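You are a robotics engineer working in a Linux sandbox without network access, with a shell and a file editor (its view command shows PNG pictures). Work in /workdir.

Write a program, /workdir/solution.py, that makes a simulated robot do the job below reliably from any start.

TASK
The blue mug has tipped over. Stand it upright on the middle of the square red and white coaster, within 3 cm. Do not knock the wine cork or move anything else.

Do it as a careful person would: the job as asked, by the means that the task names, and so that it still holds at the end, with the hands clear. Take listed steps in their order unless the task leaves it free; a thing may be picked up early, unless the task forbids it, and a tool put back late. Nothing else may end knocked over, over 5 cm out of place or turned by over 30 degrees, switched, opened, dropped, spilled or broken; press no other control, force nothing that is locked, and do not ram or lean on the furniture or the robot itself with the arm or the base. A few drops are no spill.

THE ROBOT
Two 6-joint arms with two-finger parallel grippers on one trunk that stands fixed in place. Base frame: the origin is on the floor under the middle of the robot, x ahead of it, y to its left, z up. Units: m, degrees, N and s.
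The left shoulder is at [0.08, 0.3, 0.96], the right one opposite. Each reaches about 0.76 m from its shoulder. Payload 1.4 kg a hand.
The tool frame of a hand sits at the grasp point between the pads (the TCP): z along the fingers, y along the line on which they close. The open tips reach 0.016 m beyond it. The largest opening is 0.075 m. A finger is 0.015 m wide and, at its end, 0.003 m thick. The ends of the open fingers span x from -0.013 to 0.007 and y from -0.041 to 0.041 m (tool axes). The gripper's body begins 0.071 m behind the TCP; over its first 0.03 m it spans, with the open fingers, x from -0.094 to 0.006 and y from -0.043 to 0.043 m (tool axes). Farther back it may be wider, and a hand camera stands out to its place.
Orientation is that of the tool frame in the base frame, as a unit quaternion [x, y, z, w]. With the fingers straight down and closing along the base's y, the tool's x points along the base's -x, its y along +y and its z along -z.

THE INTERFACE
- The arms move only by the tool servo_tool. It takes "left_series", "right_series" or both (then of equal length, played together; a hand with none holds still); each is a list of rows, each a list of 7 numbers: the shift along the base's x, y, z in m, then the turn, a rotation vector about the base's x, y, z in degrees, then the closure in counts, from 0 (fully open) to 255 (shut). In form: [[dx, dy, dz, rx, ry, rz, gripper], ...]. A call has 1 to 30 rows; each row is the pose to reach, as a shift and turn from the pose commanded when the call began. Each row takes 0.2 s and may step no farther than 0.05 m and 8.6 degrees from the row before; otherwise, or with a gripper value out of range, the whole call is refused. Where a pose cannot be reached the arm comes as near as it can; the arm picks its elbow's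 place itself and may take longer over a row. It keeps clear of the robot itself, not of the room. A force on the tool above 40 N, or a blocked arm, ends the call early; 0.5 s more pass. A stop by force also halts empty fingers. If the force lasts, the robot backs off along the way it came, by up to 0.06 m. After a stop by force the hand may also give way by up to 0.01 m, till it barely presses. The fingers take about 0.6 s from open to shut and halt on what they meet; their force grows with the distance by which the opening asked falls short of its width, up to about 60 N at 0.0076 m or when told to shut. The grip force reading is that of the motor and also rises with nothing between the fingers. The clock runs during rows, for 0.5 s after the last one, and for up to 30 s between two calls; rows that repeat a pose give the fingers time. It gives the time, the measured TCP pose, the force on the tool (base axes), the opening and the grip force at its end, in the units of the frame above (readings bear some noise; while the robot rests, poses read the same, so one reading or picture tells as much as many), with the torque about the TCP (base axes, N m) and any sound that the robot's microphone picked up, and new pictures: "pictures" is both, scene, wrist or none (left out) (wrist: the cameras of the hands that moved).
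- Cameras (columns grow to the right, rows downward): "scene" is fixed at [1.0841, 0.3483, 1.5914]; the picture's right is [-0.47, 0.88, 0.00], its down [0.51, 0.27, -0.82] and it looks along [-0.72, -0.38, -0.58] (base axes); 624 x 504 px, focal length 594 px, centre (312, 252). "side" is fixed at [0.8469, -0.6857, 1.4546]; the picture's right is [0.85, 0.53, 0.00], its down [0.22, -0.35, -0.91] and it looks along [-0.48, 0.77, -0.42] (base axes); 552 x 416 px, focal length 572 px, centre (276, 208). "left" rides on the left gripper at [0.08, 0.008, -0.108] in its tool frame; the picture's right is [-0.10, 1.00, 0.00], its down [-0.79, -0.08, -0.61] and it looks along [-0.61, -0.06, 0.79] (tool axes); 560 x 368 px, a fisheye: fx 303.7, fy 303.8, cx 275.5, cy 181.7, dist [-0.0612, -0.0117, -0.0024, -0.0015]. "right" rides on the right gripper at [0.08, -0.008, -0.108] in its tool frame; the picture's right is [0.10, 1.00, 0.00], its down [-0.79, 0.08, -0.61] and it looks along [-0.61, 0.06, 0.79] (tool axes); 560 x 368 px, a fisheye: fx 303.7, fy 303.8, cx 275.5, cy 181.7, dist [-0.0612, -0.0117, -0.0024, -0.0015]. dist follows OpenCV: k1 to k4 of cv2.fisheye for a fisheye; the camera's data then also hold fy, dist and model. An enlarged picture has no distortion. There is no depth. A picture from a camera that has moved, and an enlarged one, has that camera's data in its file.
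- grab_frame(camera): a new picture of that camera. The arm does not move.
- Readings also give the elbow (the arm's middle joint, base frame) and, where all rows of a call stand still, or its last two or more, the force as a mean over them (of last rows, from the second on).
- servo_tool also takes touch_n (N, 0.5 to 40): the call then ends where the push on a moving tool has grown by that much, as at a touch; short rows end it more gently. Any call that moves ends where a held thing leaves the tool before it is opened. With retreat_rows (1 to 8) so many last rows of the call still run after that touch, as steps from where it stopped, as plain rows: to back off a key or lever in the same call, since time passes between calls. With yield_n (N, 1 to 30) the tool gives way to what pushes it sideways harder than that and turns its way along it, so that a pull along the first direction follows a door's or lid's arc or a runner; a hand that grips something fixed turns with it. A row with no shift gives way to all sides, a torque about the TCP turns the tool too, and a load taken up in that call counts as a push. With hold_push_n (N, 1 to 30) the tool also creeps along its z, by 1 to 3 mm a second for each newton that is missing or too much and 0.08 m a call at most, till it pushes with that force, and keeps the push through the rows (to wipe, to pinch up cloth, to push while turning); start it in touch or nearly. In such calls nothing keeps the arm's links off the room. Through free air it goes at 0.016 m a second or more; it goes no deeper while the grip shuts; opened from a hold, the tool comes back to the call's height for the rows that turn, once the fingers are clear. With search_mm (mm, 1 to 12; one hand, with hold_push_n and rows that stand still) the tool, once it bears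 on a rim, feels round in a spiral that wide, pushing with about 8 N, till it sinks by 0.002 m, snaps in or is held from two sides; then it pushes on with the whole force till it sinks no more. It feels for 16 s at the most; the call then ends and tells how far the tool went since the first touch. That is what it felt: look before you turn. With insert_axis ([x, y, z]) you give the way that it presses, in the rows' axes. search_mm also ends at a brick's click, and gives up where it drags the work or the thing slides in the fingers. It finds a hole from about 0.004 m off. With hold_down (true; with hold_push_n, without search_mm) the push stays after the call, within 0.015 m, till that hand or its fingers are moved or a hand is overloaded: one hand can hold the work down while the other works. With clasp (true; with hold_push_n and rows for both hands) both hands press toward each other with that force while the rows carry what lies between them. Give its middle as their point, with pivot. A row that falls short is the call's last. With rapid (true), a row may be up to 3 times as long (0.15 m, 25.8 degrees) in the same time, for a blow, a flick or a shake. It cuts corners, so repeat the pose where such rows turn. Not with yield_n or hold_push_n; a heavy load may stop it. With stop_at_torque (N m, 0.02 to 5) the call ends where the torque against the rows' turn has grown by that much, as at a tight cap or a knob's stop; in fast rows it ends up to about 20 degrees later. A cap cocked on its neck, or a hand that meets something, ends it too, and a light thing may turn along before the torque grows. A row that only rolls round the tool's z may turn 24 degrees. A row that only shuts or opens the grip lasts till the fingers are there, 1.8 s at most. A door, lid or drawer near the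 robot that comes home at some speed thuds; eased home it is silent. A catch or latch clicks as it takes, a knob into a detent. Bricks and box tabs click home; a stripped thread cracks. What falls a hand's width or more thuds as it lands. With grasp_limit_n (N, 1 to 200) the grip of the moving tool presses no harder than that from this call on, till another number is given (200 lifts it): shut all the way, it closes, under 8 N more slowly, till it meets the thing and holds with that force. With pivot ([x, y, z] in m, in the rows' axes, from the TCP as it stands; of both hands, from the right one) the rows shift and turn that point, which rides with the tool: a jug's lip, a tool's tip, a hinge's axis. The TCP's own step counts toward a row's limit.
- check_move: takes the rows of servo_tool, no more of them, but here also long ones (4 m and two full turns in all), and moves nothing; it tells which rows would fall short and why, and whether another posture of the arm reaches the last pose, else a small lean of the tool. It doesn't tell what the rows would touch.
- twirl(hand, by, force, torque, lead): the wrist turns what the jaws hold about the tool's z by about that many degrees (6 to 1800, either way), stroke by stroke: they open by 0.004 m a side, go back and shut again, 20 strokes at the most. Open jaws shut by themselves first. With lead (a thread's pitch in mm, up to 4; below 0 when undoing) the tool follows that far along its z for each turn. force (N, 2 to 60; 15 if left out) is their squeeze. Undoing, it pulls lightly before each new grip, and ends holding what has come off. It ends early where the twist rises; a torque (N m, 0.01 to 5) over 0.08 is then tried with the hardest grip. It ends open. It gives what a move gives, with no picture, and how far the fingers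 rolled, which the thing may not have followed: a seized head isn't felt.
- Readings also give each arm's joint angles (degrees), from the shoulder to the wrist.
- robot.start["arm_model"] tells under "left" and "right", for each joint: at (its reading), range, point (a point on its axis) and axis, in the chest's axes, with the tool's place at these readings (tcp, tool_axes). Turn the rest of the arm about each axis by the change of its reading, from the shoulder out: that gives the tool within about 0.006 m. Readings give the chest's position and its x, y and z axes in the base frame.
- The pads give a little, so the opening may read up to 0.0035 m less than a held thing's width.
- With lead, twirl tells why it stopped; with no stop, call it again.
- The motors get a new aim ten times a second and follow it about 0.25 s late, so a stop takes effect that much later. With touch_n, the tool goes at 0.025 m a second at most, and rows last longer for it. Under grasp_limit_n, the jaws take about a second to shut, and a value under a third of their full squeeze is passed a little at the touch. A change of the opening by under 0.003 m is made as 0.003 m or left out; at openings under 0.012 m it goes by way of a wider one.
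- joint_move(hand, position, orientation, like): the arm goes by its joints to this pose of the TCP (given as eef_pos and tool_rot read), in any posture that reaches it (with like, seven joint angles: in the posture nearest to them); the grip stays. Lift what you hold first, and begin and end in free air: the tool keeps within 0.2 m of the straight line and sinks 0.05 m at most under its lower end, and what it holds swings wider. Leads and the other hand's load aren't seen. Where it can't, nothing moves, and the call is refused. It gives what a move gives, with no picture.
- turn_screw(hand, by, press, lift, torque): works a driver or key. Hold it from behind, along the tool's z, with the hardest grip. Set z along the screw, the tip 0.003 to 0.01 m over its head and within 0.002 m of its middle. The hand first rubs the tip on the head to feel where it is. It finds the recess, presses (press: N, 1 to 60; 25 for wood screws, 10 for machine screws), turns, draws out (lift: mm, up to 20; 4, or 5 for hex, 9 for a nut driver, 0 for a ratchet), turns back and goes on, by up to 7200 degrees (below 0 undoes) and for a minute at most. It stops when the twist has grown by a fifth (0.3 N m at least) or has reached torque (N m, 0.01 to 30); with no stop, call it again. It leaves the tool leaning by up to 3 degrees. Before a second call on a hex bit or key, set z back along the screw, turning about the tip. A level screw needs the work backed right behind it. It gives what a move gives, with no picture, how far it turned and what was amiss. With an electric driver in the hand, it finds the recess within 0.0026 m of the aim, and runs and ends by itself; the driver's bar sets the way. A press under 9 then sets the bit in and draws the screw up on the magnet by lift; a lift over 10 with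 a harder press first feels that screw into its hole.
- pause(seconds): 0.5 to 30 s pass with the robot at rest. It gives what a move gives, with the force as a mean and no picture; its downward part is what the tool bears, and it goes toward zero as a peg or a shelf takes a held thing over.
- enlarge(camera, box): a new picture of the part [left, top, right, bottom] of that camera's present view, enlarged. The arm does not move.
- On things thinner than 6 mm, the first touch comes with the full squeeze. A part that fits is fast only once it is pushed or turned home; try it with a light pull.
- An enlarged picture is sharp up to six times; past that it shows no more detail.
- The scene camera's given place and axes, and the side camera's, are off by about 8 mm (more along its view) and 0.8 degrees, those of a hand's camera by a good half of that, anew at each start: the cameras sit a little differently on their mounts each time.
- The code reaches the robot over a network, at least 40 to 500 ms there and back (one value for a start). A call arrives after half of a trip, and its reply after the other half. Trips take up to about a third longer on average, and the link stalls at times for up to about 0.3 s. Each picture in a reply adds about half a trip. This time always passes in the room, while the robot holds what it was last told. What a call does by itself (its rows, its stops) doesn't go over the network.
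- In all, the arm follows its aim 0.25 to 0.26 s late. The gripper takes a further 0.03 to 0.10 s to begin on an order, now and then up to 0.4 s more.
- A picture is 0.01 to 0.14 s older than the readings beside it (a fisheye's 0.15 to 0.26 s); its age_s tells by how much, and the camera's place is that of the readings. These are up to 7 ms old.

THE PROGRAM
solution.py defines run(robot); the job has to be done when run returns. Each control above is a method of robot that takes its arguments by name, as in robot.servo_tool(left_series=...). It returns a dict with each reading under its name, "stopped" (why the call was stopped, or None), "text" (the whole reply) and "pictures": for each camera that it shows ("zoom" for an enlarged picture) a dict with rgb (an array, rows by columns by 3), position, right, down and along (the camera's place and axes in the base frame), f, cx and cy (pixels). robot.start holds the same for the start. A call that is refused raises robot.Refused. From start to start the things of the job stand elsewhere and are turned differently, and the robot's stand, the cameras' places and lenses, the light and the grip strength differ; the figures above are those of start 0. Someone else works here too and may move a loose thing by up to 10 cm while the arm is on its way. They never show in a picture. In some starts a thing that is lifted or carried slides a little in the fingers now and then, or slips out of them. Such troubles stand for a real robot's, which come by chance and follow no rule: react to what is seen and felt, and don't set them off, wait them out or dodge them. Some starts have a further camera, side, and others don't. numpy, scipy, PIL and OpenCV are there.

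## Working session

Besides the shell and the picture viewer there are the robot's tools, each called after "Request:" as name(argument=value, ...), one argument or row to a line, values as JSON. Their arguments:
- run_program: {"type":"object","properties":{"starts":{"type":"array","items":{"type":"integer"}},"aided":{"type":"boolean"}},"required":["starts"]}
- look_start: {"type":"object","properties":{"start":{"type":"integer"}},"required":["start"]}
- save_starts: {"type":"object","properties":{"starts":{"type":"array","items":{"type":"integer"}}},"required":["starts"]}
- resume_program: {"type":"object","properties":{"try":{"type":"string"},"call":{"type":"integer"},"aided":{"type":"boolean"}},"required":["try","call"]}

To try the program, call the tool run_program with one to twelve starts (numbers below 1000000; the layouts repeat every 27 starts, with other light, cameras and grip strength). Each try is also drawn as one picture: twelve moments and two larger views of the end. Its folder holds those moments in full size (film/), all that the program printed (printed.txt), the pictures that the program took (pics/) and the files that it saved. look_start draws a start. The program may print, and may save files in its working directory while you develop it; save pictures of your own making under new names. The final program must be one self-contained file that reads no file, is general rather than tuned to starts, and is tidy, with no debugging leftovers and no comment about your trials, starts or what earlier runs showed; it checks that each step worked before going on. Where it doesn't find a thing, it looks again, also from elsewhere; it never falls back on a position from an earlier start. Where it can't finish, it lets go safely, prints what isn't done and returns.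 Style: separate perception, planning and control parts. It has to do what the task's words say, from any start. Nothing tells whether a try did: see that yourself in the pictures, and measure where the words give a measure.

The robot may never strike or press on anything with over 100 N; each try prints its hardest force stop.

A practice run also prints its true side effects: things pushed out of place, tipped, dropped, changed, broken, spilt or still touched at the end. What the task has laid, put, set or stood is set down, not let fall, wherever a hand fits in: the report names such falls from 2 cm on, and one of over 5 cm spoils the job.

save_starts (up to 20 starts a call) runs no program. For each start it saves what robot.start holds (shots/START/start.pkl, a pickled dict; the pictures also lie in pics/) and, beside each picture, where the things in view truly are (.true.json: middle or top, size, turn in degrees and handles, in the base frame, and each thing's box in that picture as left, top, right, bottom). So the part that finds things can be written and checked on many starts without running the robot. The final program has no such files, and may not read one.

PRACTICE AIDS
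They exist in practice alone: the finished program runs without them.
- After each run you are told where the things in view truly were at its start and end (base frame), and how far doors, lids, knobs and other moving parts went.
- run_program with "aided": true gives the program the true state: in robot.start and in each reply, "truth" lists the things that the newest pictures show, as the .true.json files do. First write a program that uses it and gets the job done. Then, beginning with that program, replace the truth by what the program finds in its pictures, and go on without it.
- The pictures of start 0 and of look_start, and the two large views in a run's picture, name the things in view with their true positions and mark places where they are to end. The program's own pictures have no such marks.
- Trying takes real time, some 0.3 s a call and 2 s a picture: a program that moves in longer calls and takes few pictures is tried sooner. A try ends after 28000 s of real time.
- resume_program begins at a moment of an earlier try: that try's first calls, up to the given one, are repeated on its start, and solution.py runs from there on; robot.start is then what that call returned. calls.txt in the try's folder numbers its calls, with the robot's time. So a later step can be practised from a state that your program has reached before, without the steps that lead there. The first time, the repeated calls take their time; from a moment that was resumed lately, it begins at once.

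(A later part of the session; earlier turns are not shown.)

View /workdir/runs/010_start2/film.png

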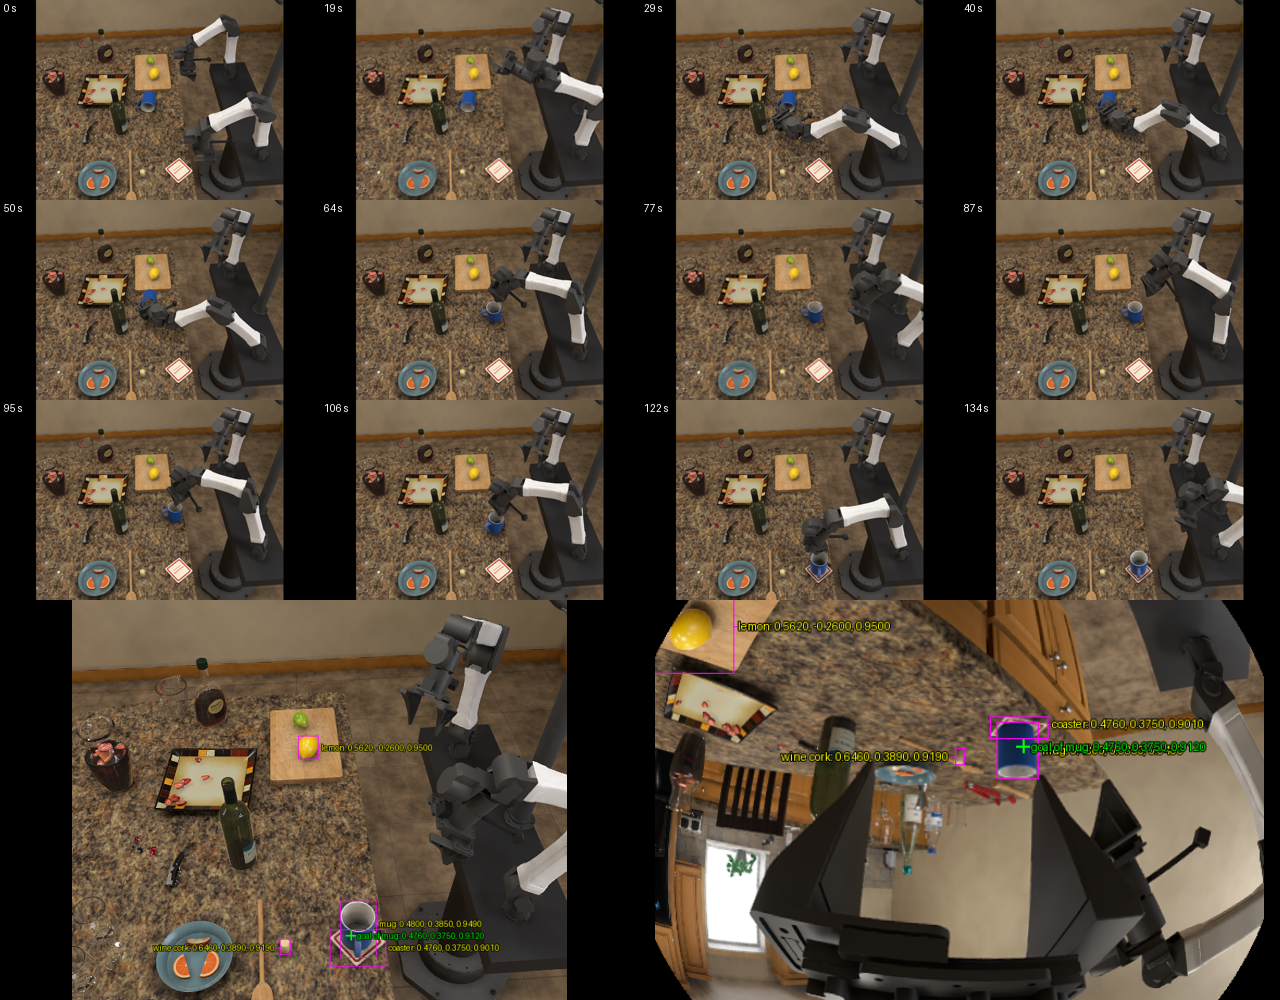

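Request:
run_program(
  starts=[23,24,25,26,28,30,32,33,34,35,36,37],
  aided=true,
)

```text
start 23: the program ran to its end; ended at 222 s after 195 calls; force stops 0; side effects: none; picture: runs/011_start23/film.png
truly, at the start (base frame, m): mug middle [0.668, -0.093, 0.931], turned -8.0 degrees; coaster middle [0.538, 0.097, 0.901], turned 101.0 degrees; wine cork middle [0.679, 0.151, 0.919], turned -28.0 degrees; lemon middle [0.612, -0.31, 0.95], turned -112.0 degrees; wooden board middle [0.62, -0.37, 0.911], turned -90.0 degrees; lime middle [0.627, -0.45, 0.945], turned -62.0 degrees; serving drawer middle [0.676, -0.186, 0.761], slid to 0.0 (shut 0.0, open 0.4); wooden spoon middle [0.752, 0.35, 0.908], turned 92.0 degrees; bar drawer middle [0.676, 0.5, 0.762], slid to 0.0 (shut 0.0, open 0.4)
truly, at the end (base frame, m): mug middle [0.556, 0.102, 0.949], turned 5.0 degrees; coaster middle [0.538, 0.097, 0.901], turned 101.0 degrees; wine cork middle [0.679, 0.151, 0.919], turned -28.0 degrees; lemon middle [0.612, -0.31, 0.95], turned -112.0 degrees
truly, parts that move: serving drawer slides from 0 (shut) to 400 (open) mm: 0 at the start, 0 to 0 on the way, 0 at the end; bar drawer slides from 0 (shut) to 400 (open) mm: 0 at the start, 0 to 0 on the way, 0 at the end; corkscrew worm turns from 0 (shut) to 90 (open) degrees: -0 at the start, -0 to -0 on the way, -0 at the end; corkscrew lever turns from 0 (shut) to 130 (open) degrees: 0 at the start, 0 to 0 on the way, 0 at the end
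   !! MOVED mug [0.668, -0.093, 0.931] -8.0 89 -> [0.684, -0.096, 0.934] -1.0 90 call 38 tcp [0.6715, -0.0649, 0.9759]
   !! STOPPED call 59 stopped in row 7 (left hand): the held thing left the tool; the commanded pose is now the measured one | []
   convey failed t67 #59 true [591, -99] h-1 tilt17 err [13, 40, 30] [-67, -14, 14] cerr [-2, -1] bias [-3, 4, -4, 0, 1, -1] open 0.0/41N room 148/190 depth 28
   !! MOVED mug [0.607, -0.104, 0.948] -34.0 0 -> [0.618, -0.1, 0.948] -28.0 1 call 92 tcp [0.3195, 0.1579, 1.1705]
   pick_up failed t0 #102 true [609, -97] h12 tilt2 err [0, -1, 1] [3, 1, -1] cerr [0, -1] bias [3, -7, -18, -1, 4, 0] open 4.6/54N room 182/174 depth 5
   !! MOVED mug [0.632, -0.097, 0.947] -13.0 0 -> [0.637, -0.098, 0.949] -13.0 6 call 138 tcp [0.2983, 0.156, 1.149]
   !! MOVED mug [0.637, -0.098, 0.949] -13.0 6 -> [0.632, -0.097, 0.947] -13.0 0 call 139 tcp [0.2983, 0.156, 1.149]
   !! MOVED mug [0.632, -0.097, 0.947] -13.0 0 -> [0.638, -0.101, 0.948] -17.0 1 call 155 tcp [0.2982, 0.1564, 1.1489]
The mug stands on the middle of the coaster.
RESULT axis [-1, 3] worst 19 tilt 0 surveys 4

start 24: the program ran to its end; ended at 127 s after 105 calls; force stops 0; side effects: none; picture: runs/011_start24/film.png
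truly, at the start (base frame, m): mug middle [0.618, -0.143, 0.931], turned -8.0 degrees; coaster middle [0.526, 0.146, 0.901], turned 24.0 degrees; wine cork middle [0.63, 0.167, 0.919], turned -9.0 degrees; lemon middle [0.562, -0.36, 0.95], turned -112.0 degrees; wooden board middle [0.57, -0.42, 0.911], turned -90.0 degrees; lime middle [0.577, -0.5, 0.945], turned -62.0 degrees; serving drawer middle [0.626, -0.236, 0.761], slid to 0.0 (shut 0.0, open 0.4); bar drawer middle [0.626, 0.45, 0.762], slid to 0.0 (shut 0.0, open 0.4); wooden spoon middle [0.702, 0.3, 0.908], turned 92.0 degrees
truly, at the end (base frame, m): mug middle [0.54, 0.138, 0.949], turned -22.0 degrees; coaster middle [0.526, 0.146, 0.901], turned 24.0 degrees; wine cork middle [0.63, 0.167, 0.919], turned -9.0 degrees; lemon middle [0.562, -0.36, 0.95], turned -112.0 degrees
truly, parts that move: serving drawer slides from 0 (shut) to 400 (open) mm: 0 at the start, 0 to 0 on the way, 0 at the end; bar drawer slides from 0 (shut) to 400 (open) mm: 0 at the start, 0 to 0 on the way, 0 at the end; corkscrew worm turns from 0 (shut) to 90 (open) degrees: -0 at the start, -0 to -0 on the way, -0 at the end; corkscrew lever turns from 0 (shut) to 130 (open) degrees: 0 at the start, 0 to 0 on the way, 0 at the end
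The mug stands on the middle of the coaster.
RESULT axis [-4, -1] worst 16 tilt 0 surveys 2

start 25: the program ran to its end; ended at 68 s after 87 calls; force stops 0; side effects: none; picture: runs/011_start25/film.png
truly, at the start (base frame, m): mug middle [0.618, -0.093, 0.931], turned -8.0 degrees; coaster middle [0.482, 0.105, 0.901], turned -73.0 degrees; wine cork middle [0.431, 0.226, 0.919], turned -157.0 degrees; lemon middle [0.562, -0.31, 0.95], turned -112.0 degrees; wooden board middle [0.57, -0.37, 0.911], turned -90.0 degrees; lime middle [0.577, -0.45, 0.945], turned -62.0 degrees; serving drawer middle [0.626, -0.185, 0.761], slid to 0.0 (shut 0.0, open 0.4); bar drawer middle [0.626, 0.5, 0.762], slid to 0.0 (shut 0.0, open 0.4); wooden spoon middle [0.702, 0.35, 0.908], turned 92.0 degrees
truly, at the end (base frame, m): mug middle [0.495, 0.101, 0.949], turned -8.0 degrees; coaster middle [0.482, 0.105, 0.901], turned -73.0 degrees; wine cork middle [0.431, 0.226, 0.919], turned -157.0 degrees; lemon middle [0.562, -0.31, 0.95], turned -112.0 degrees; wooden board middle [0.57, -0.37, 0.911], turned -90.0 degrees
truly, parts that move: serving drawer slides from 0 (shut) to 400 (open) mm: 0 at the start, 0 to 0 on the way, 0 at the end; bar drawer slides from 0 (shut) to 400 (open) mm: 0 at the start, 0 to 0 on the way, 0 at the end
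   !! MOVED mug [0.618, -0.093, 0.931] -8.0 89 -> [0.622, -0.094, 0.933] -9.0 90 call 37 tcp [0.6244, -0.0549, 0.9645]
The mug stands on the middle of the coaster.
RESULT axis [-6, -1] worst 14 tilt 0 surveys 2

start 26: the program ran to its end; ended at 139 s after 203 calls; force stops 0; side effects: none; picture: runs/011_start26/film.png
truly, at the start (base frame, m): mug middle [0.618, -0.093, 0.931], turned -8.0 degrees; coaster middle [0.486, 0.22, 0.901], turned 47.0 degrees; wine cork middle [0.599, 0.335, 0.919], turned -15.0 degrees; lemon middle [0.562, -0.31, 0.95], turned -112.0 degrees; wooden board middle [0.57, -0.37, 0.911], turned -90.0 degrees; lime middle [0.577, -0.45, 0.945], turned -62.0 degrees; serving drawer middle [0.626, -0.185, 0.761], slid to 0.0 (shut 0.0, open 0.4); bar drawer middle [0.626, 0.5, 0.762], slid to 0.0 (shut 0.0, open 0.4); wooden spoon middle [0.702, 0.35, 0.908], turned 92.0 degrees
truly, at the end (base frame, m): mug middle [0.497, 0.226, 0.949], turned 31.0 degrees; coaster middle [0.486, 0.22, 0.901], turned 47.0 degrees; wine cork middle [0.599, 0.335, 0.919], turned -15.0 degrees
truly, parts that move: serving drawer slides from 0 (shut) to 400 (open) mm: 0 at the start, 0 to 0 on the way, 0 at the end; bar drawer slides from 0 (shut) to 400 (open) mm: 0 at the start, 0 to 0 on the way, 0 at the end; corkscrew worm turns from 0 (shut) to 90 (open) degrees: -0 at the start, -0 to -0 on the way, -0 at the end; corkscrew lever turns from 0 (shut) to 130 (open) degrees: 0 at the start, 0 to 0 on the way, 0 at the end
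   !! MOVED mug [0.618, -0.093, 0.931] -8.0 89 -> [0.622, -0.093, 0.933] -9.0 90 call 39 tcp [0.6074, -0.0629, 0.9819]
   !! MOVED mug [0.509, 0.222, 0.949] 13.0 0 -> [0.508, 0.229, 0.95] 19.0 1 call 123 tcp [0.4669, 0.1972, 0.989]
The mug stands on the middle of the coaster.
RESULT axis [-5, -4] worst 13 tilt 0 surveys 4

start 28: the program ran to its end; ended at 99 s after 142 calls; force stops 0; side effects: none; picture: runs/011_start28/film.png
truly, at the start (base frame, m): mug middle [0.618, -0.043, 0.931], turned -8.0 degrees; coaster middle [0.506, 0.151, 0.901], turned -84.0 degrees; wine cork middle [0.635, 0.429, 0.919], turned 68.0 degrees; lemon middle [0.562, -0.26, 0.95], turned -112.0 degrees; wooden board middle [0.57, -0.32, 0.911], turned -90.0 degrees; lime middle [0.577, -0.4, 0.945], turned -62.0 degrees; serving drawer middle [0.626, -0.135, 0.761], slid to 0.0 (shut 0.0, open 0.4); wooden spoon middle [0.702, 0.4, 0.908], turned 92.0 degrees; bar drawer middle [0.626, 0.55, 0.762], slid to 0.0 (shut 0.0, open 0.4)
truly, at the end (base frame, m): mug middle [0.519, 0.146, 0.949], turned -22.0 degrees; coaster middle [0.51, 0.148, 0.901], turned -85.0 degrees; wine cork middle [0.635, 0.429, 0.919], turned 68.0 degrees; lemon middle [0.562, -0.26, 0.95], turned -112.0 degrees; wooden board middle [0.57, -0.32, 0.911], turned -90.0 degrees
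truly, parts that move: serving drawer slides from 0 (shut) to 400 (open) mm: 0 at the start, 0 to 0 on the way, 0 at the end; bar drawer slides from 0 (shut) to 400 (open) mm: 0 at the start, 0 to 0 on the way, 0 at the end; corkscrew worm turns from 0 (shut) to 90 (open) degrees: -0 at the start, -0 to -0 on the way, -0 at the end; corkscrew lever turns from 0 (shut) to 130 (open) degrees: 0 at the start, 0 to 0 on the way, 0 at the end
   !! MOVED mug [0.618, -0.043, 0.931] -8.0 89 -> [0.622, -0.044, 0.933] -8.0 90 call 37 tcp [0.6156, -0.0068, 0.9708]
   !! MOVED coaster [0.506, 0.151, 0.901] -84.0 0 -> [0.51, 0.148, 0.901] -85.0 0 call 86 tcp [0.5027, 0.1169, 0.9814]
The mug stands on the middle of the coaster.
RESULT axis [-9, 5] worst 10 tilt 0 surveys 3

start 30: the program ran to its end; ended at 165 s after 198 calls; force stops 0; side effects: none; picture: runs/011_start30/film.png
truly, at the start (base frame, m): mug middle [0.618, -0.093, 0.931], turned -8.0 degrees; coaster middle [0.462, 0.35, 0.901], turned 137.0 degrees; wine cork middle [0.63, 0.513, 0.919], turned -48.0 degrees; lemon middle [0.562, -0.31, 0.95], turned -112.0 degrees; wooden board middle [0.57, -0.37, 0.911], turned -90.0 degrees; lime middle [0.577, -0.45, 0.945], turned -62.0 degrees; serving drawer middle [0.626, -0.185, 0.761], slid to 0.0 (shut 0.0, open 0.4); bar drawer middle [0.626, 0.5, 0.762], slid to 0.0 (shut 0.0, open 0.4); wooden spoon middle [0.702, 0.35, 0.908], turned 92.0 degrees
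truly, at the end (base frame, m): mug middle [0.473, 0.358, 0.949], turned 41.0 degrees; coaster middle [0.462, 0.35, 0.901], turned 137.0 degrees; wine cork middle [0.63, 0.513, 0.919], turned -48.0 degrees; lemon middle [0.562, -0.31, 0.95], turned -112.0 degrees
truly, parts that move: serving drawer slides from 0 (shut) to 400 (open) mm: 0 at the start, 0 to 0 on the way, 0 at the end; bar drawer slides from 0 (shut) to 400 (open) mm: 0 at the start, 0 to 0 on the way, 0 at the end; corkscrew worm turns from 0 (shut) to 90 (open) degrees: -0 at the start, -0 to -0 on the way, -0 at the end; corkscrew lever turns from 0 (shut) to 130 (open) degrees: 0 at the start, 0 to 0 on the way, 0 at the end
   !! MOVED mug [0.643, -0.084, 0.931] 23.0 89 -> [0.637, -0.076, 0.931] 21.0 89 call 78 tcp [0.6001, -0.029, 0.994]
The mug stands on the middle of the coaster.
RESULT axis [-3, -4] worst 14 tilt 0 surveys 3

start 32: the program ran to its end; ended at 92 s after 87 calls; force stops 0; side effects: none; picture: runs/011_start32/film.png
truly, at the start (base frame, m): mug middle [0.568, -0.093, 0.931], turned -8.0 degrees; coaster middle [0.418, 0.226, 0.901], turned -145.0 degrees; wine cork middle [0.509, 0.426, 0.919], turned 96.0 degrees; lemon middle [0.512, -0.31, 0.95], turned -112.0 degrees; wooden board middle [0.52, -0.37, 0.911], turned -90.0 degrees; lime middle [0.527, -0.45, 0.945], turned -62.0 degrees; serving drawer middle [0.576, -0.185, 0.761], slid to 0.0 (shut 0.0, open 0.4); wooden spoon middle [0.652, 0.35, 0.908], turned 92.0 degrees; bar drawer middle [0.576, 0.5, 0.762], slid to 0.0 (shut 0.0, open 0.4)
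truly, at the end (base frame, m): mug middle [0.438, 0.226, 0.949], turned 9.0 degrees; coaster middle [0.418, 0.226, 0.901], turned -145.0 degrees; wine cork middle [0.509, 0.426, 0.919], turned 96.0 degrees; lemon middle [0.512, -0.31, 0.95], turned -112.0 degrees; wooden board middle [0.52, -0.37, 0.911], turned -90.0 degrees
truly, parts that move: serving drawer slides from 0 (shut) to 400 (open) mm: 0 at the start, 0 to 0 on the way, 0 at the end; bar drawer slides from 0 (shut) to 400 (open) mm: 0 at the start, 0 to 0 on the way, 0 at the end
   !! MOVED mug [0.568, -0.093, 0.931] -8.0 89 -> [0.572, -0.095, 0.933] -9.0 90 call 32 tcp [0.57, -0.0549, 0.9671]
The mug stands on the middle of the coaster.
RESULT axis [1, -3] worst 20 tilt 0 surveys 2

start 33: the program ran to its end; ended at 110 s after 150 calls; force stops 0; side effects: none; picture: runs/011_start33/film.png
truly, at the start (base frame, m): mug middle [0.668, -0.093, 0.931], turned -8.0 degrees; coaster middle [0.512, 0.06, 0.901], turned 123.0 degrees; wine cork middle [0.621, 0.207, 0.919], turned 147.0 degrees; lemon middle [0.612, -0.31, 0.95], turned -112.0 degrees; wooden board middle [0.62, -0.37, 0.911], turned -90.0 degrees; lime middle [0.627, -0.45, 0.945], turned -62.0 degrees; serving drawer middle [0.676, -0.186, 0.761], slid to 0.0 (shut 0.0, open 0.4); wooden spoon middle [0.752, 0.35, 0.908], turned 92.0 degrees; bar drawer middle [0.676, 0.5, 0.762], slid to 0.0 (shut 0.0, open 0.4)
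truly, at the end (base frame, m): mug middle [0.529, 0.059, 0.949], turned 6.0 degrees; coaster middle [0.512, 0.061, 0.901], turned 123.0 degrees; wine cork middle [0.621, 0.207, 0.919], turned 147.0 degrees; lemon middle [0.612, -0.31, 0.95], turned -112.0 degrees
truly, parts that move: serving drawer slides from 0 (shut) to 400 (open) mm: 0 at the start, 0 to 0 on the way, 0 at the end; bar drawer slides from 0 (shut) to 400 (open) mm: 0 at the start, 0 to 0 on the way, 0 at the end; corkscrew worm turns from 0 (shut) to 90 (open) degrees: -0 at the start, -0 to -0 on the way, -0 at the end; corkscrew lever turns from 0 (shut) to 130 (open) degrees: 0 at the start, 0 to 0 on the way, 0 at the end
   !! MOVED mug [0.668, -0.093, 0.931] -8.0 89 -> [0.684, -0.094, 0.935] 5.0 91 call 33 tcp [0.6672, -0.0665, 0.9765]
   !! MOVED mug [0.533, 0.05, 0.949] -17.0 0 -> [0.537, 0.054, 0.949] -18.0 0 call 124 tcp [0.4947, 0.0376, 0.989]
The mug stands on the middle of the coaster.
RESULT axis [-2, -4] worst 17 tilt 0 surveys 3

start 34: the program ran to its end; ended at 94 s after 94 calls; force stops 0; side effects: none; picture: runs/011_start34/film.png
truly, at the start (base frame, m): mug middle [0.618, -0.093, 0.931], turned -8.0 degrees; coaster middle [0.523, 0.229, 0.901], turned 22.0 degrees; wine cork middle [0.625, 0.228, 0.919], turned -37.0 degrees; lemon middle [0.562, -0.31, 0.95], turned -112.0 degrees; wooden board middle [0.57, -0.37, 0.911], turned -90.0 degrees; lime middle [0.577, -0.45, 0.945], turned -62.0 degrees; serving drawer middle [0.626, -0.185, 0.761], slid to 0.0 (shut 0.0, open 0.4); bar drawer middle [0.626, 0.5, 0.762], slid to 0.0 (shut 0.0, open 0.4); wooden spoon middle [0.702, 0.35, 0.908], turned 92.0 degrees
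truly, at the end (base frame, m): mug middle [0.534, 0.222, 0.949], turned -34.0 degrees; coaster middle [0.523, 0.229, 0.901], turned 22.0 degrees; wine cork middle [0.625, 0.228, 0.919], turned -37.0 degrees; lemon middle [0.562, -0.31, 0.95], turned -112.0 degrees
truly, parts that move: serving drawer slides from 0 (shut) to 400 (open) mm: 0 at the start, 0 to 0 on the way, 0 at the end; bar drawer slides from 0 (shut) to 400 (open) mm: 0 at the start, 0 to 0 on the way, 0 at the end; corkscrew worm turns from 0 (shut) to 90 (open) degrees: -0 at the start, -0 to -0 on the way, -0 at the end; corkscrew lever turns from 0 (shut) to 130 (open) degrees: 0 at the start, 0 to 0 on the way, 0 at the end
   !! MOVED mug [0.618, -0.093, 0.931] -8.0 89 -> [0.629, -0.095, 0.935] -8.0 89 call 35 tcp [0.6148, -0.0673, 0.9812]
The mug stands on the middle of the coaster.
RESULT axis [-5, 4] worst 13 tilt 0 surveys 2

start 35: the program ran to its end; ended at 90 s after 94 calls; force stops 0; side effects: none; picture: runs/011_start35/film.png
truly, at the start (base frame, m): mug middle [0.618, -0.093, 0.931], turned -8.0 degrees; coaster middle [0.51, 0.175, 0.901], turned -165.0 degrees; wine cork middle [0.441, 0.307, 0.919], turned 115.0 degrees; lemon middle [0.562, -0.31, 0.95], turned -112.0 degrees; wooden board middle [0.57, -0.37, 0.911], turned -90.0 degrees; lime middle [0.577, -0.45, 0.945], turned -62.0 degrees; serving drawer middle [0.626, -0.185, 0.761], slid to 0.0 (shut 0.0, open 0.4); bar drawer middle [0.626, 0.5, 0.762], slid to 0.0 (shut 0.0, open 0.4); wooden spoon middle [0.702, 0.35, 0.908], turned 92.0 degrees
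truly, at the end (base frame, m): mug middle [0.529, 0.175, 0.949], turned 8.0 degrees; coaster middle [0.51, 0.175, 0.901], turned -165.0 degrees; wine cork middle [0.441, 0.307, 0.919], turned 115.0 degrees; lemon middle [0.562, -0.31, 0.95], turned -112.0 degrees; wooden board middle [0.57, -0.37, 0.911], turned -90.0 degrees
truly, parts that move: serving drawer slides from 0 (shut) to 400 (open) mm: 0 at the start, 0 to 0 on the way, 0 at the end; bar drawer slides from 0 (shut) to 400 (open) mm: 0 at the start, 0 to 0 on the way, 0 at the end; corkscrew worm turns from 0 (shut) to 90 (open) degrees: -0 at the start, -0 to -0 on the way, -0 at the end; corkscrew lever turns from 0 (shut) to 130 (open) degrees: 0 at the start, 0 to 0 on the way, 0 at the end
   !! MOVED mug [0.618, -0.093, 0.931] -8.0 89 -> [0.623, -0.096, 0.934] -8.0 91 call 39 tcp [0.6167, -0.0538, 0.9706]
The mug stands on the middle of the coaster.
RESULT axis [0, -3] worst 19 tilt 0 surveys 2

start 36: the program ran to its end; ended at 102 s after 98 calls; force stops 0; side effects: none; picture: runs/011_start36/film.png
truly, at the start (base frame, m): mug middle [0.618, -0.043, 0.931], turned -8.0 degrees; coaster middle [0.546, 0.323, 0.901], turned -47.0 degrees; wine cork middle [0.478, 0.433, 0.919], turned 52.0 degrees; lemon middle [0.562, -0.26, 0.95], turned -112.0 degrees; wooden board middle [0.57, -0.32, 0.911], turned -90.0 degrees; lime middle [0.577, -0.4, 0.945], turned -62.0 degrees; serving drawer middle [0.626, -0.135, 0.761], slid to 0.0 (shut 0.0, open 0.4); wooden spoon middle [0.702, 0.4, 0.908], turned 92.0 degrees; bar drawer middle [0.626, 0.55, 0.762], slid to 0.0 (shut 0.0, open 0.4)
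truly, at the end (base frame, m): mug middle [0.565, 0.33, 0.949], turned 28.0 degrees; coaster middle [0.547, 0.323, 0.901], turned -47.0 degrees; wine cork middle [0.478, 0.433, 0.919], turned 52.0 degrees; lemon middle [0.562, -0.26, 0.95], turned -112.0 degrees; wooden board middle [0.57, -0.32, 0.911], turned -90.0 degrees
truly, parts that move: serving drawer slides from 0 (shut) to 400 (open) mm: 0 at the start, 0 to 0 on the way, 0 at the end; bar drawer slides from 0 (shut) to 400 (open) mm: 0 at the start, 0 to 0 on the way, 0 at the end; corkscrew worm turns from 0 (shut) to 90 (open) degrees: -0 at the start, -0 to -0 on the way, -0 at the end; corkscrew lever turns from 0 (shut) to 130 (open) degrees: 0 at the start, 0 to 0 on the way, 0 at the end
The mug stands on the middle of the coaster.
RESULT axis [1, -2] worst 19 tilt 0 surveys 2

start 37: the program ran to its end; ended at 75 s after 87 calls; force stops 0; side effects: none; picture: runs/011_start37/film.png
truly, at the start (base frame, m): mug middle [0.568, -0.143, 0.931], turned -8.0 degrees; coaster middle [0.541, -0.007, 0.901], turned -109.0 degrees; wine cork middle [0.578, 0.285, 0.919], turned 34.0 degrees; lemon middle [0.512, -0.36, 0.95], turned -112.0 degrees; wooden board middle [0.52, -0.42, 0.911], turned -90.0 degrees; serving drawer middle [0.576, -0.236, 0.761], slid to 0.0 (shut 0.0, open 0.4); lime middle [0.527, -0.5, 0.945], turned -62.0 degrees; bar drawer middle [0.576, 0.45, 0.762], slid to 0.0 (shut 0.0, open 0.4); wooden spoon middle [0.652, 0.3, 0.908], turned 92.0 degrees
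truly, at the end (base frame, m): mug middle [0.562, -0.02, 0.949], turned -15.0 degrees; coaster middle [0.541, -0.007, 0.901], turned -109.0 degrees; wine cork middle [0.578, 0.285, 0.919], turned 34.0 degrees; lemon middle [0.512, -0.36, 0.95], turned -112.0 degrees; wooden board middle [0.52, -0.42, 0.911], turned -90.0 degrees; lime middle [0.527, -0.5, 0.945], turned -62.0 degrees
truly, parts that move: serving drawer slides from 0 (shut) to 400 (open) mm: 0 at the start, 0 to 0 on the way, 0 at the end; bar drawer slides from 0 (shut) to 400 (open) mm: 0 at the start, 0 to 0 on the way, 0 at the end; corkscrew worm turns from 0 (shut) to 90 (open) degrees: -0 at the start, -0 to -0 on the way, -0 at the end; corkscrew lever turns from 0 (shut) to 130 (open) degrees: 0 at the start, 0 to 0 on the way, 0 at the end
   !! MOVED mug [0.57, -0.146, 0.931] -13.0 89 -> [0.58, -0.152, 0.934] -15.0 91 call 33 tcp [0.5651, -0.1071, 0.9909]
The mug stands on the middle of the coaster.
RESULT axis [3, -8] worst 25 tilt 0 surveys 2
```

```bash
cd /workdir && cat > tr.sh <<'E'
#!/bin/bash
# compact trace: tr.sh run start
sed -E 's/ cerr \[[^]]*\]//; s/t0 //; s/, /,/g; s/ views//; s/np.float64//g; s/true //; s/ room / r/; s/ depth / d/; s/ open / o/; s/ bias / b/; s/ err / e/' runs/$1_start$2/trace.txt | grep -v -E '^(carry|set_down|reach True|pick_up True|convey True)' 
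E
chmod +x tr.sh; ./tr.sh 011 23; echo; ./tr.sh 011 26
```

```text
survey True #8 [644,-138] h1 tilt89 e[0,2,-1] [0,0,0]
    steady ['scene','side','left','right'] corks [[676,152]] [679,151] bottles [[-4,-6]]
pinch ('left',(1.1),np.True_,[-6,-35,77],'lean',(50.0))
sight True #21 [644,-138] h1 tilt89 e[0,1,-1] [0,0,0] b[-6,-3,0,0,0,-1] o47.9/0N r31/123
sight True #27 [644,-138] h1 tilt89 e[-1,2,-1] [0,0,0] b[-6,2,0,1,0,-1] o47.9/0N r29/123
sight True #32 [644,-138] h1 tilt89 e[-1,2,0] [0,0,0] b[-6,2,0,1,0,-1] o47.9/0N r35/123
sight True #37 [644,-138] h1 tilt89 e[-1,2,0] [0,0,0] b[-7,4,-2,0,0,0] o47.9/0N r64/123
track #43 [667,-142] h1 tilt88 e[-1,1,1] [0,-1,0] b[-5,3,-4,1,1,-1] o8.8/55N r66/112 d26
track #48 [663,-141] h6 tilt87 e[-1,2,-1] [1,0,-1] b[-5,2,-5,0,1,-1] o8.8/55N r67/113 d27
track #53 [662,-140] h21 tilt86 e[-2,1,0] [1,0,-1] b[-4,1,-6,0,1,-1] o8.8/55N r67/113 d28
track #58 [606,-110] h29 tilt57 e[1,1,0] [0,0,1] b[-3,4,-4,0,1,-1] o8.8/55N r103/130 d28
convey False t67 #59 [591,-99] h-1 tilt17 e[13,40,30] [-67,-14,14] b[-3,4,-4,0,1,-1] o0.0/41N r148/190 d28
let_go None t71 #61 [589,-99] h0 tilerr [26,29,38] [-59,-1,25]
survey True #67 [589,-99] h0 tilt0 e[1,-2,2] [1,1,1]
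    steady ['scene','side','left','right'] corks [[676,148]] [679,151] bottles [[-4,-2]]
pinch ('right',(0.78),np.True_,[0,39,75],'lean',(60.0))
sight True #80 [589,-99] h0 tilt0 e[1,-2,1] [1,1,1] b[0,-8,-13,-2,1,-1] o47.9/0N r181/196
sight True #85 [589,-99] h0 tilt0 e[1,-2,2] [1,1,1] b[1,-9,-14,-1,2,-1] o47.9/0N r174/196
sight True #91 [591,-93] h0 tilt0 e[0,-3,1] [1,1,9] b[3,-9,-16,-1,3,-1] o47.9/0N r175/191
track #97 [610,-92] h11 tilt7 e[0,-2,0] [0,1,0] b[2,-7,-18,-1,3,-1] o9.1/55N r186/179 d32
track #102 [609,-97] h12 tilt2 e[0,-1,1] [3,1,-1] b[3,-7,-18,-1,4,0] o4.6/54N r182/174 d5
pick_up False #102 [609,-97] h12 tilt2 e[0,-1,1] [3,1,-1] b[3,-7,-18,-1,4,0] o4.6/54N r182/174 d5
track #109 [613,-94] h0 tilt1 e[1,-2,1] [1,1,-1] b[4,-5,-17,-1,5,0] o4.2/55N r178/171 d6
let_go None t126 #111 [613,-93] h0 tilerr [2,-2,2] [0,2,-1]
survey True #118 [613,-93] h0 tilt0 e[-1,-1,2] [1,0,-1]
    steady ['scene','side','left','right'] corks [[676,152]] [679,151] bottles [[-4,-6]]
pinch ('right',(0.77),np.True_,[28,-28,75],'lean',(60.0))
sight True #131 [613,-93] h0 tilt0 e[-1,0,2] [1,1,-1] b[-5,-6,-14,-1,1,0] o47.9/0N r197/172
sight True #137 [613,-93] h0 tilt0 e[-1,0,2] [1,1,-1] b[-2,-9,-15,-1,2,-1] o47.9/0N r192/172
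sight True #143 [613,-93] h0 tilt0 e[-1,0,2] [1,1,-1] b[1,-6,-15,-1,3,-1] o47.9/0N r188/172
sight True #149 [613,-93] h0 tilt0 e[-1,0,2] [1,1,-1] b[0,-4,-18,-1,4,0] o47.9/0N r190/172
sight True #154 [613,-93] h0 tilt0 e[-1,0,2] [2,1,-1] b[0,-4,-19,-1,5,0] o47.9/0N r193/172
track #160 [621,-99] h6 tilt4 e[-2,0,1] [0,1,2] b[0,-3,-18,0,4,0] o9.5/56N r211/174 d29
track #165 [623,-99] h27 tilt4 e[-1,-1,1] [2,1,1] b[1,-4,-19,0,4,0] o9.5/55N r210/172 d29
track #170 [596,-38] h21 tilt3 e[-2,-1,1] [1,1,0] b[1,-7,-18,0,3,0] o9.5/55N r189/147 d28
track #175 [564,30] h23 tilt2 e[-1,-1,0] [2,0,0] b[2,-6,-18,-1,3,-1] o9.5/55N r161/119 d28
track #180 [532,96] h22 tilt1 e[-1,0,1] [1,0,2] b[2,-5,-18,-3,3,-1] o9.5/55N r134/81 d29
track #187 [538,100] h1 tilt2 e[-1,1,2] [2,0,2] b[2,-5,-18,-3,2,-1] o9.5/55N r123/71 d29
let_go None t212 #189 [537,100] h1 tilerr [-2,1,3] [1,-2,2]
survey True #195 [537,100] h1 tilt0 e[-1,0,2] [1,0,2]
    steady ['scene','side','left','right'] corks [[676,152]] [679,151] bottles [[-4,-6]]
let_go None #195 [537,100] h1 tilt0 e[-1,0,2] [1,0,2]

survey True #8 [594,-138] h1 tilt89 e[1,-1,0] [0,0,-1]
    steady ['scene','side','left','right'] corks [[600,332]] [599,335] bottles [[6,-2]]
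pinch ('left',(0.14),np.True_,[-12,-32,79],'lean',(40.0))
sight True #22 [594,-138] h1 tilt89 e[1,-1,0] [0,0,-1] b[1,-1,-1,1,0,-1] o48.0/0N r41/123
sight True #27 [594,-138] h1 tilt89 e[1,-1,0] [0,0,-1] b[4,3,-2,1,0,-1] o48.0/0N r43/123
sight True #32 [594,-138] h1 tilt89 e[1,-1,0] [0,0,-1] b[5,2,-3,1,0,-1] o48.0/0N r44/123
sight True #38 [594,-138] h1 tilt89 e[1,-1,0] [0,0,-1] b[5,2,-5,1,0,-1] o48.0/0N r57/123
track #44 [596,-137] h1 tilt89 e[0,-1,0] [0,-1,-1] b[6,1,-8,0,1,-2] o7.7/50N r56/121 d28
track #49 [593,-136] h5 tilt88 e[0,-1,0] [1,0,-2] b[7,0,-9,0,1,-2] o7.7/50N r57/123 d29
track #54 [593,-136] h24 tilt89 e[0,-1,0] [1,0,-2] b[7,-1,-9,0,1,-3] o7.7/51N r56/123 d29
track #59 [547,-89] h20 tilt59 e[0,-1,1] [0,0,-1] b[3,-1,-8,0,1,-3] o7.7/51N r89/121 d28
track #64 [507,-31] h24 tilt29 e[1,-3,1] [0,-1,1] b[-2,1,-7,-1,0,-3] o7.5/50N r148/141 d25
track #69 [476,30] h20 tilt2 e[1,-4,1] [-2,-1,1] b[-4,3,-8,0,0,-3] o7.5/50N r226/179 d24
track #74 [476,86] h24 tilt1 e[1,-3,2] [1,0,1] b[-5,-1,-7,-1,1,-3] o7.5/50N r218/162 d25
track #79 [478,155] h25 tilt1 e[1,-3,1] [0,-1,0] b[-4,-3,-7,0,1,-3] o7.5/50N r214/170 d25
track #84 [482,218] h21 tilt1 e[1,-3,3] [1,0,1] b[-3,-5,-7,0,2,-3] o7.5/50N r180/100 d26
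track #91 [490,221] h2 tilt3 e[1,-3,2] [-4,-2,1] b[-2,-4,-7,0,3,-3] o7.5/50N r171/93 d28
let_go None t65 #93 [490,218] h1 tilerr [0,-2,5] [-1,-4,1]
survey True #98 [490,218] h1 tilt0 e[1,-2,2] [0,-1,2]
    steady ['scene','side','left','right'] corks [[600,332]] [599,335] bottles [[2,2]]
pinch ('left',(0.0),np.True_,[-30,-16,81],'lean',(30.0))
sight True #111 [490,218] h1 tilt0 e[1,-2,3] [1,-1,2] b[-4,-4,-2,0,2,0] o47.5/0N r185/93
sight True #117 [490,218] h1 tilt0 e[1,-2,3] [1,-1,2] b[-1,-4,-5,1,3,0] o47.5/0N r167/93
sight True #122 [490,218] h1 tilt0 e[1,-2,3] [1,-1,2] b[-2,-3,-3,0,2,0] o47.5/0N r156/93
track #128 [481,226] h26 tilt1 e[1,-3,3] [0,2,0] b[-3,-3,-3,-1,2,0] o6.1/50N r188/91 d26
track #136 [492,224] h2 tilt1 e[1,-2,3] [-1,-1,1] b[-2,-3,-3,0,2,0] o6.1/50N r174/83 d27
let_go None t96 #138 [493,223] h1 tilerr [0,-3,4] [1,-2,1]
survey True #144 [493,223] h1 tilt0 e[2,-1,2] [1,-1,1]
    steady ['scene','side','left','right'] corks [[600,336]] [599,335] bottles [[2,2]]
pinch ('left',(0.0),np.True_,[-25,-23,81],'lean',(30.0))
sight True #157 [493,223] h1 tilt0 e[1,-1,2] [1,-1,1] b[-2,-1,-3,0,3,0] o48.0/0N r174/82
sight True #162 [493,223] h1 tilt0 e[1,-1,3] [1,-1,1] b[0,-2,-7,0,4,0] o48.0/0N r160/82
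sight True #167 [493,223] h1 tilt0 e[1,-1,3] [1,-1,1] b[1,-3,-8,0,5,0] o48.0/0N r162/82
sight True #172 [493,223] h1 tilt0 e[1,-1,3] [1,-1,1] b[-2,-3,-5,0,2,0] o48.0/0N r152/82
sight True #177 [493,223] h1 tilt0 e[1,-1,3] [1,-1,1] b[-3,-3,-4,0,2,0] o48.0/0N r150/82
track #183 [486,224] h22 tilt3 e[1,-2,2] [4,0,1] b[-3,-3,-4,-1,1,0] o6.6/50N r179/87 d24
track #188 [480,217] h18 tilt0 e[1,-2,1] [0,-1,-1] b[-3,-1,-5,0,1,0] o6.4/50N r184/87 d23
track #196 [481,217] h1 tilt1 e[1,-2,3] [1,-1,-1] b[-3,-2,-4,1,1,0] o6.4/50N r182/85 d24
let_go None t135 #198 [481,216] h1 tilerr [0,-1,4] [0,-2,-1]
survey True #203 [481,216] h1 tilt0 e[1,-1,2] [0,-1,-2]
    steady ['scene','side','left','right'] corks [] [599,335] bottles [[2,-6]]
let_go None #203 [481,216] h1 tilt0 e[1,-1,2] [0,-1,-2]
```

View /workdir/runs/011_start23/film.png

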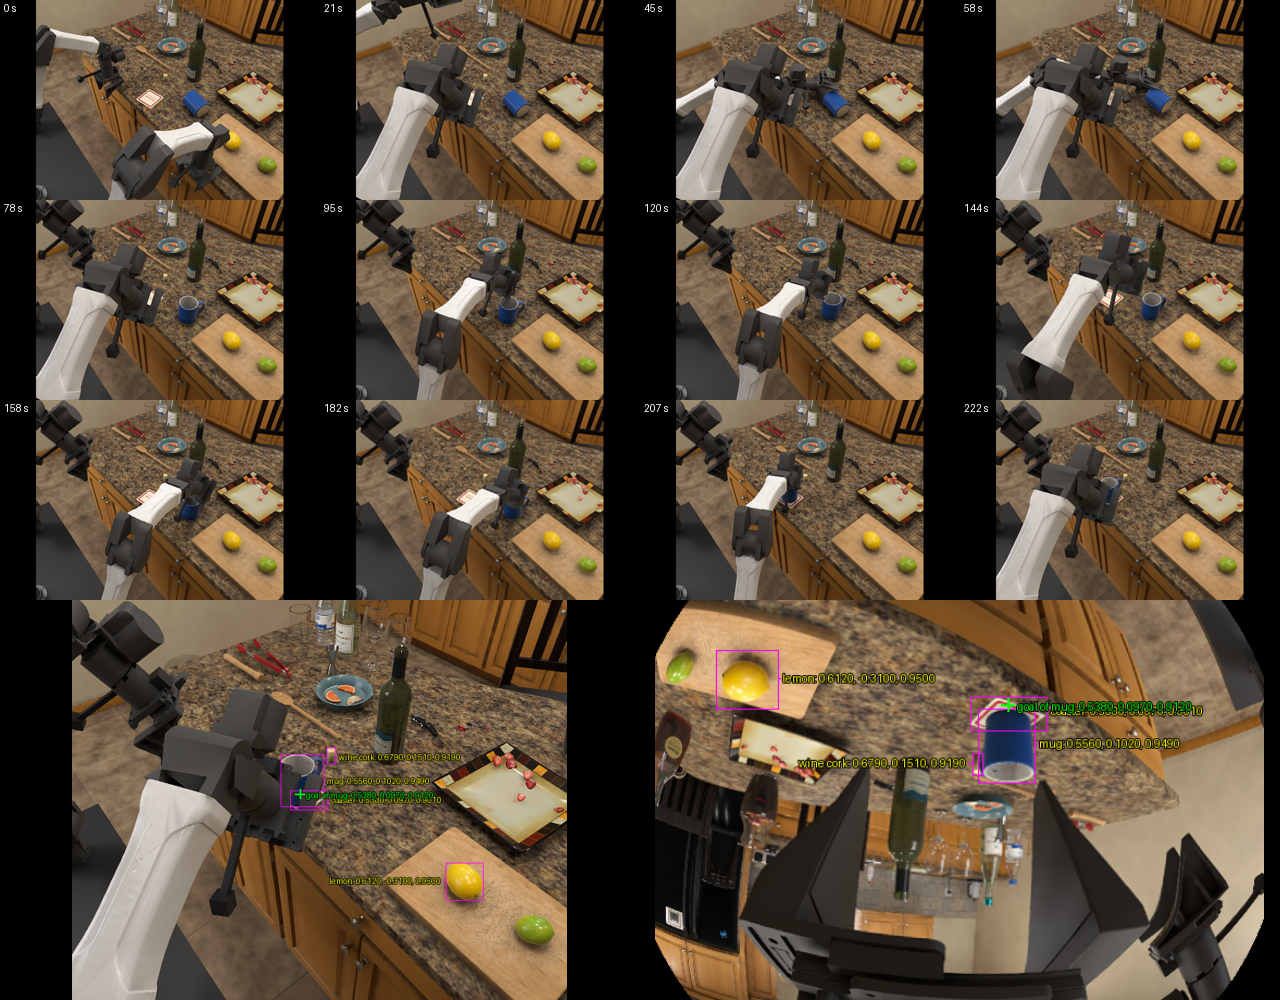

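```bash
cd /workdir && ./tr.sh 011 28 | grep -v sight; echo; ./tr.sh 011 30| cut -c1-110; echo; ./tr.sh 011 33 | grep -v sight | sed -n 8,16p
```

```text
survey True #8 [594,-88] h1 tilt89 e[3,4,-1] [0,1,-1]
    steady ['scene','side','left','right'] corks [[636,432]] [635,429] bottles [[-2,0]]
pinch ('left',(0.31),np.True_,[-9,-33,78],'lean',(45.0))
track #42 [595,-88] h1 tilt88 e[2,4,0] [0,-1,-1] b[1,-1,4,0,0,1] o8.6/54N r60/122 d28
track #47 [593,-87] h13 tilt88 e[2,5,0] [1,0,0] b[2,-1,3,0,0,0] o8.6/54N r60/123 d28
track #52 [594,-87] h24 tilt89 e[2,4,-1] [1,0,-1] b[2,-2,3,0,0,0] o8.6/54N r58/123 d28
track #57 [564,-48] h23 tilt58 e[1,3,1] [0,0,1] b[2,-3,3,0,0,0] o8.6/54N r87/113 d27
track #62 [532,-6] h23 tilt29 e[4,3,0] [-1,0,-1] b[1,-2,1,0,0,0] o8.6/54N r134/129 d27
track #67 [505,43] h21 tilt1 e[3,4,1] [-1,1,0] b[-3,-3,1,2,-1,-1] o8.6/54N r207/153 d25
track #72 [503,94] h25 tilt1 e[3,3,2] [0,1,1] b[-4,-5,2,2,-1,-1] o8.6/54N r199/139 d26
track #77 [500,149] h21 tilt1 e[3,4,2] [1,0,1] b[-4,-4,4,2,-1,-1] o8.6/54N r191/142 d26
track #85 [512,145] h2 tilt4 e[4,4,2] [1,0,2] b[-3,-4,4,2,0,-1] o8.6/54N r187/133 d26
let_go None t61 #87 [515,143] h1 tilerr [-2,8,5] [-2,-3,3]
survey True #92 [515,143] h1 tilt0 e[3,3,2] [1,0,-2]
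    steady ['scene','side','left','right'] corks [[636,432],[852,364]] [635,429] bottles [[2,-4]]
pinch ('left',(0.03),np.True_,[1,34,80],'lean',(35.0))
track #122 [501,152] h23 tilt3 e[3,3,4] [-2,2,1] b[2,-4,6,2,0,-1] o6.4/54N r164/137 d23
track #127 [502,153] h14 tilt0 e[2,3,3] [-1,2,-1] b[1,-4,5,2,0,-1] o6.4/54N r163/142 d24
track #135 [501,152] h2 tilt1 e[4,3,3] [2,1,-1] b[1,-4,6,2,0,-1] o6.4/54N r167/144 d24
let_go None t95 #137 [501,153] h1 tilerr [3,3,4] [0,0,0]
survey True #142 [501,153] h1 tilt0 e[3,2,2] [1,1,1]
    steady ['scene','side','left','right'] corks [[640,432],[852,364]] [635,429] bottles [[-2,0]]
let_go None #142 [501,153] h1 tilt0 e[3,2,2] [1,1,1]

survey True #8 [594,-138] h1 tilt89 e[2,4,0] [0,0,-1]
    steady ['scene','side','left','right'] corks [[636,520]] [630,513] bottles [[2,10]]
pinch ('left',(0.23),np.True_,[-9,-33,78],'lean',(45.0))
sight True #22 [594,-138] h1 tilt89 e[2,4,0] [0,0,-1] b[-8,9,5,-2,0,0] o48.1/0N r63/123
sight True #28 [594,-138] h1 tilt89 e[2,4,0] [0,0,-1] b[-3,14,5,-3,0,0] o48.1/0N r46/123
sight True #34 [594,-138] h1 tilt89 e[2,4,0] [0,0,-1] b[-1,14,3,-3,1,0] o48.1/0N r48/123
sight True #39 [594,-138] h1 tilt89 e[2,4,0] [0,0,-1] b[-1,12,3,-3,1,-1] o48.1/0N r50/123
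sight True #45 [594,-138] h1 tilt89 e[2,3,-1] [0,0,-1] b[-1,12,2,-4,1,-1] o48.1/0N r63/123
track #51 [595,-137] h1 tilt88 e[1,4,0] [0,0,-1] b[0,10,0,-4,1,-2] o9.0/60N r60/121 d29
track #56 [591,-135] h6 tilt87 e[1,4,0] [0,-1,-1] b[1,10,-1,-4,1,-2] o9.0/60N r62/123 d31
track #61 [631,-140] h16 tilt80 e[-11,8,-6] [2,8,2] b[-6,15,-7,-2,3,-9] o17.1/1N r57/102 d21
track #66 [629,-139] h22 tilt80 e[2,3,0] [0,1,0] b[2,7,-2,-2,2,-3] o5.5/60N r59/103 d23
track #76 [634,-144] h0 tilt81 e[2,3,1] [-1,0,1] b[1,9,0,-2,1,-2] o4.9/60N r63/104 d18
let_go None t66 #79 [638,-127] h1 tilt89 e[1,-13,4] [7,1,-18]
survey True #85 [638,-127] h1 tilt89 e[3,3,0] [0,0,-1]
    steady ['scene','side','left','right'] corks [[632,520]] [630,513] bottles [[-2,10]]
pinch ('left',(0.01),np.True_,[-16,-30,81],'lean',(30.0))
sight True #98 [638,-127] h1 tilt89 e[2,3,0] [0,0,-1] b[-7,6,5,-1,-1,-1] o47.8/0N r119/94
sight True #104 [638,-127] h1 tilt89 e[2,3,0] [0,0,-1] b[-2,8,4,0,0,-2] o47.8/0N r92/94
sight True #110 [638,-127] h1 tilt89 e[2,3,0] [0,0,-1] b[1,9,3,-1,0,-3] o47.8/0N r97/94
sight True #116 [638,-127] h1 tilt89 e[2,3,0] [0,0,-1] b[-2,10,2,-1,0,-1] o47.8/0N r92/94
track #122 [636,-126] h2 tilt86 e[2,3,0] [0,0,-1] b[-1,8,0,-1,0,-2] o7.0/60N r87/95 d28
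track #127 [632,-124] h2 tilt84 e[2,4,0] [1,0,-1] b[1,9,-1,-2,0,-2] o7.0/60N r87/97 d28
track #132 [631,-123] h17 tilt83 e[1,3,0] [0,0,-2] b[1,8,-1,-2,0,-2] o7.0/60N r86/97 d29
track #137 [587,-94] h28 tilt64 e[2,4,1] [0,0,-1] b[-2,6,0,-3,0,-3] o7.0/59N r97/97 d29
track #142 [550,-49] h29 tilt43 e[2,3,1] [-1,-1,-2] b[-4,9,1,-4,0,-3] o7.0/60N r118/106 d27
track #147 [517,-6] h26 tilt21 e[2,4,2] [0,2,0] b[-8,11,3,-4,1,-3] o7.0/60N r155/132 d24
track #152 [495,34] h19 tilt1 e[3,3,1] [2,-1,1] b[-7,11,-1,-2,2,-3] o6.7/60N r197/159 d24
track #157 [498,92] h25 tilt5 e[3,5,1] [0,0,-1] b[-7,7,0,-2,2,-4] o6.4/60N r192/148 d22
track #162 [486,160] h23 tilt2 e[3,4,1] [0,0,0] b[-8,5,2,-3,1,-4] o6.4/60N r195/176 d21
track #167 [475,229] h25 tilt1 e[4,4,1] [-1,0,0] b[-8,3,5,-4,-1,-4] o6.4/61N r220/233 d18
track #172 [468,296] h23 tilt1 e[4,5,1] [-2,-1,0] b[-7,1,5,-4,-1,-4] o6.4/60N r249/196 d19
track #177 [462,347] h23 tilt2 e[4,5,1] [0,-1,0] b[-3,1,4,-4,-1,-4] o6.1/60N r242/156 d19
track #182 [460,345] h24 tilt0 e[3,5,2] [0,0,0] b[-2,1,3,-4,0,-4] o6.1/60N r240/157 d20
track #190 [459,344] h2 tilt1 e[3,7,1] [1,-1,0] b[-2,2,4,-4,0,-4] o6.1/59N r229/154 d21
let_go None t157 #192 [459,346] h1 tilerr [2,6,3] [0,-2,0]
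survey True #198 [459,346] h1 tilt0 e[2,6,2] [1,0,0]
    steady ['scene','side','left','right'] corks [[632,520]] [630,513] bottles [[-6,6]]
let_go None #198 [459,346] h1 tilt0 e[2,6,2] [1,0,0]

track #58 [579,-95] h18 tilt45 e[7,1,0] [0,0,-4] b[6,-2,-2,0,0,-3] o7.9/50N r123/149 d32
track #63 [538,-60] h25 tilt23 e[6,0,2] [0,2,0] b[2,-2,-2,0,-1,-3] o7.9/50N r189/187 d30
track #68 [506,-27] h21 tilt0 e[5,1,1] [0,1,2] b[2,-3,-5,0,0,-3] o7.9/50N r242/214 d30
track #73 [508,14] h25 tilt1 e[6,1,0] [-1,0,-1] b[1,-5,-5,0,0,-3] o7.9/50N r232/176 d31
track #78 [508,59] h23 tilt0 e[6,0,2] [0,0,-1] b[1,-5,-4,0,0,-3] o7.9/50N r205/139 d30
track #85 [518,55] h1 tilt4 e[6,1,2] [0,0,-1] b[2,-5,-3,1,1,-3] o7.3/50N r198/136 d29
let_go None t65 #87 [515,55] h1 tilerr [5,2,4] [-1,-5,-1]
survey True #92 [515,55] h1 tilt0 e[7,2,2] [1,0,-2]
    steady ['scene','side','left','right'] corks [[628,208]] [621,207] bottles [[0,-2]]
```

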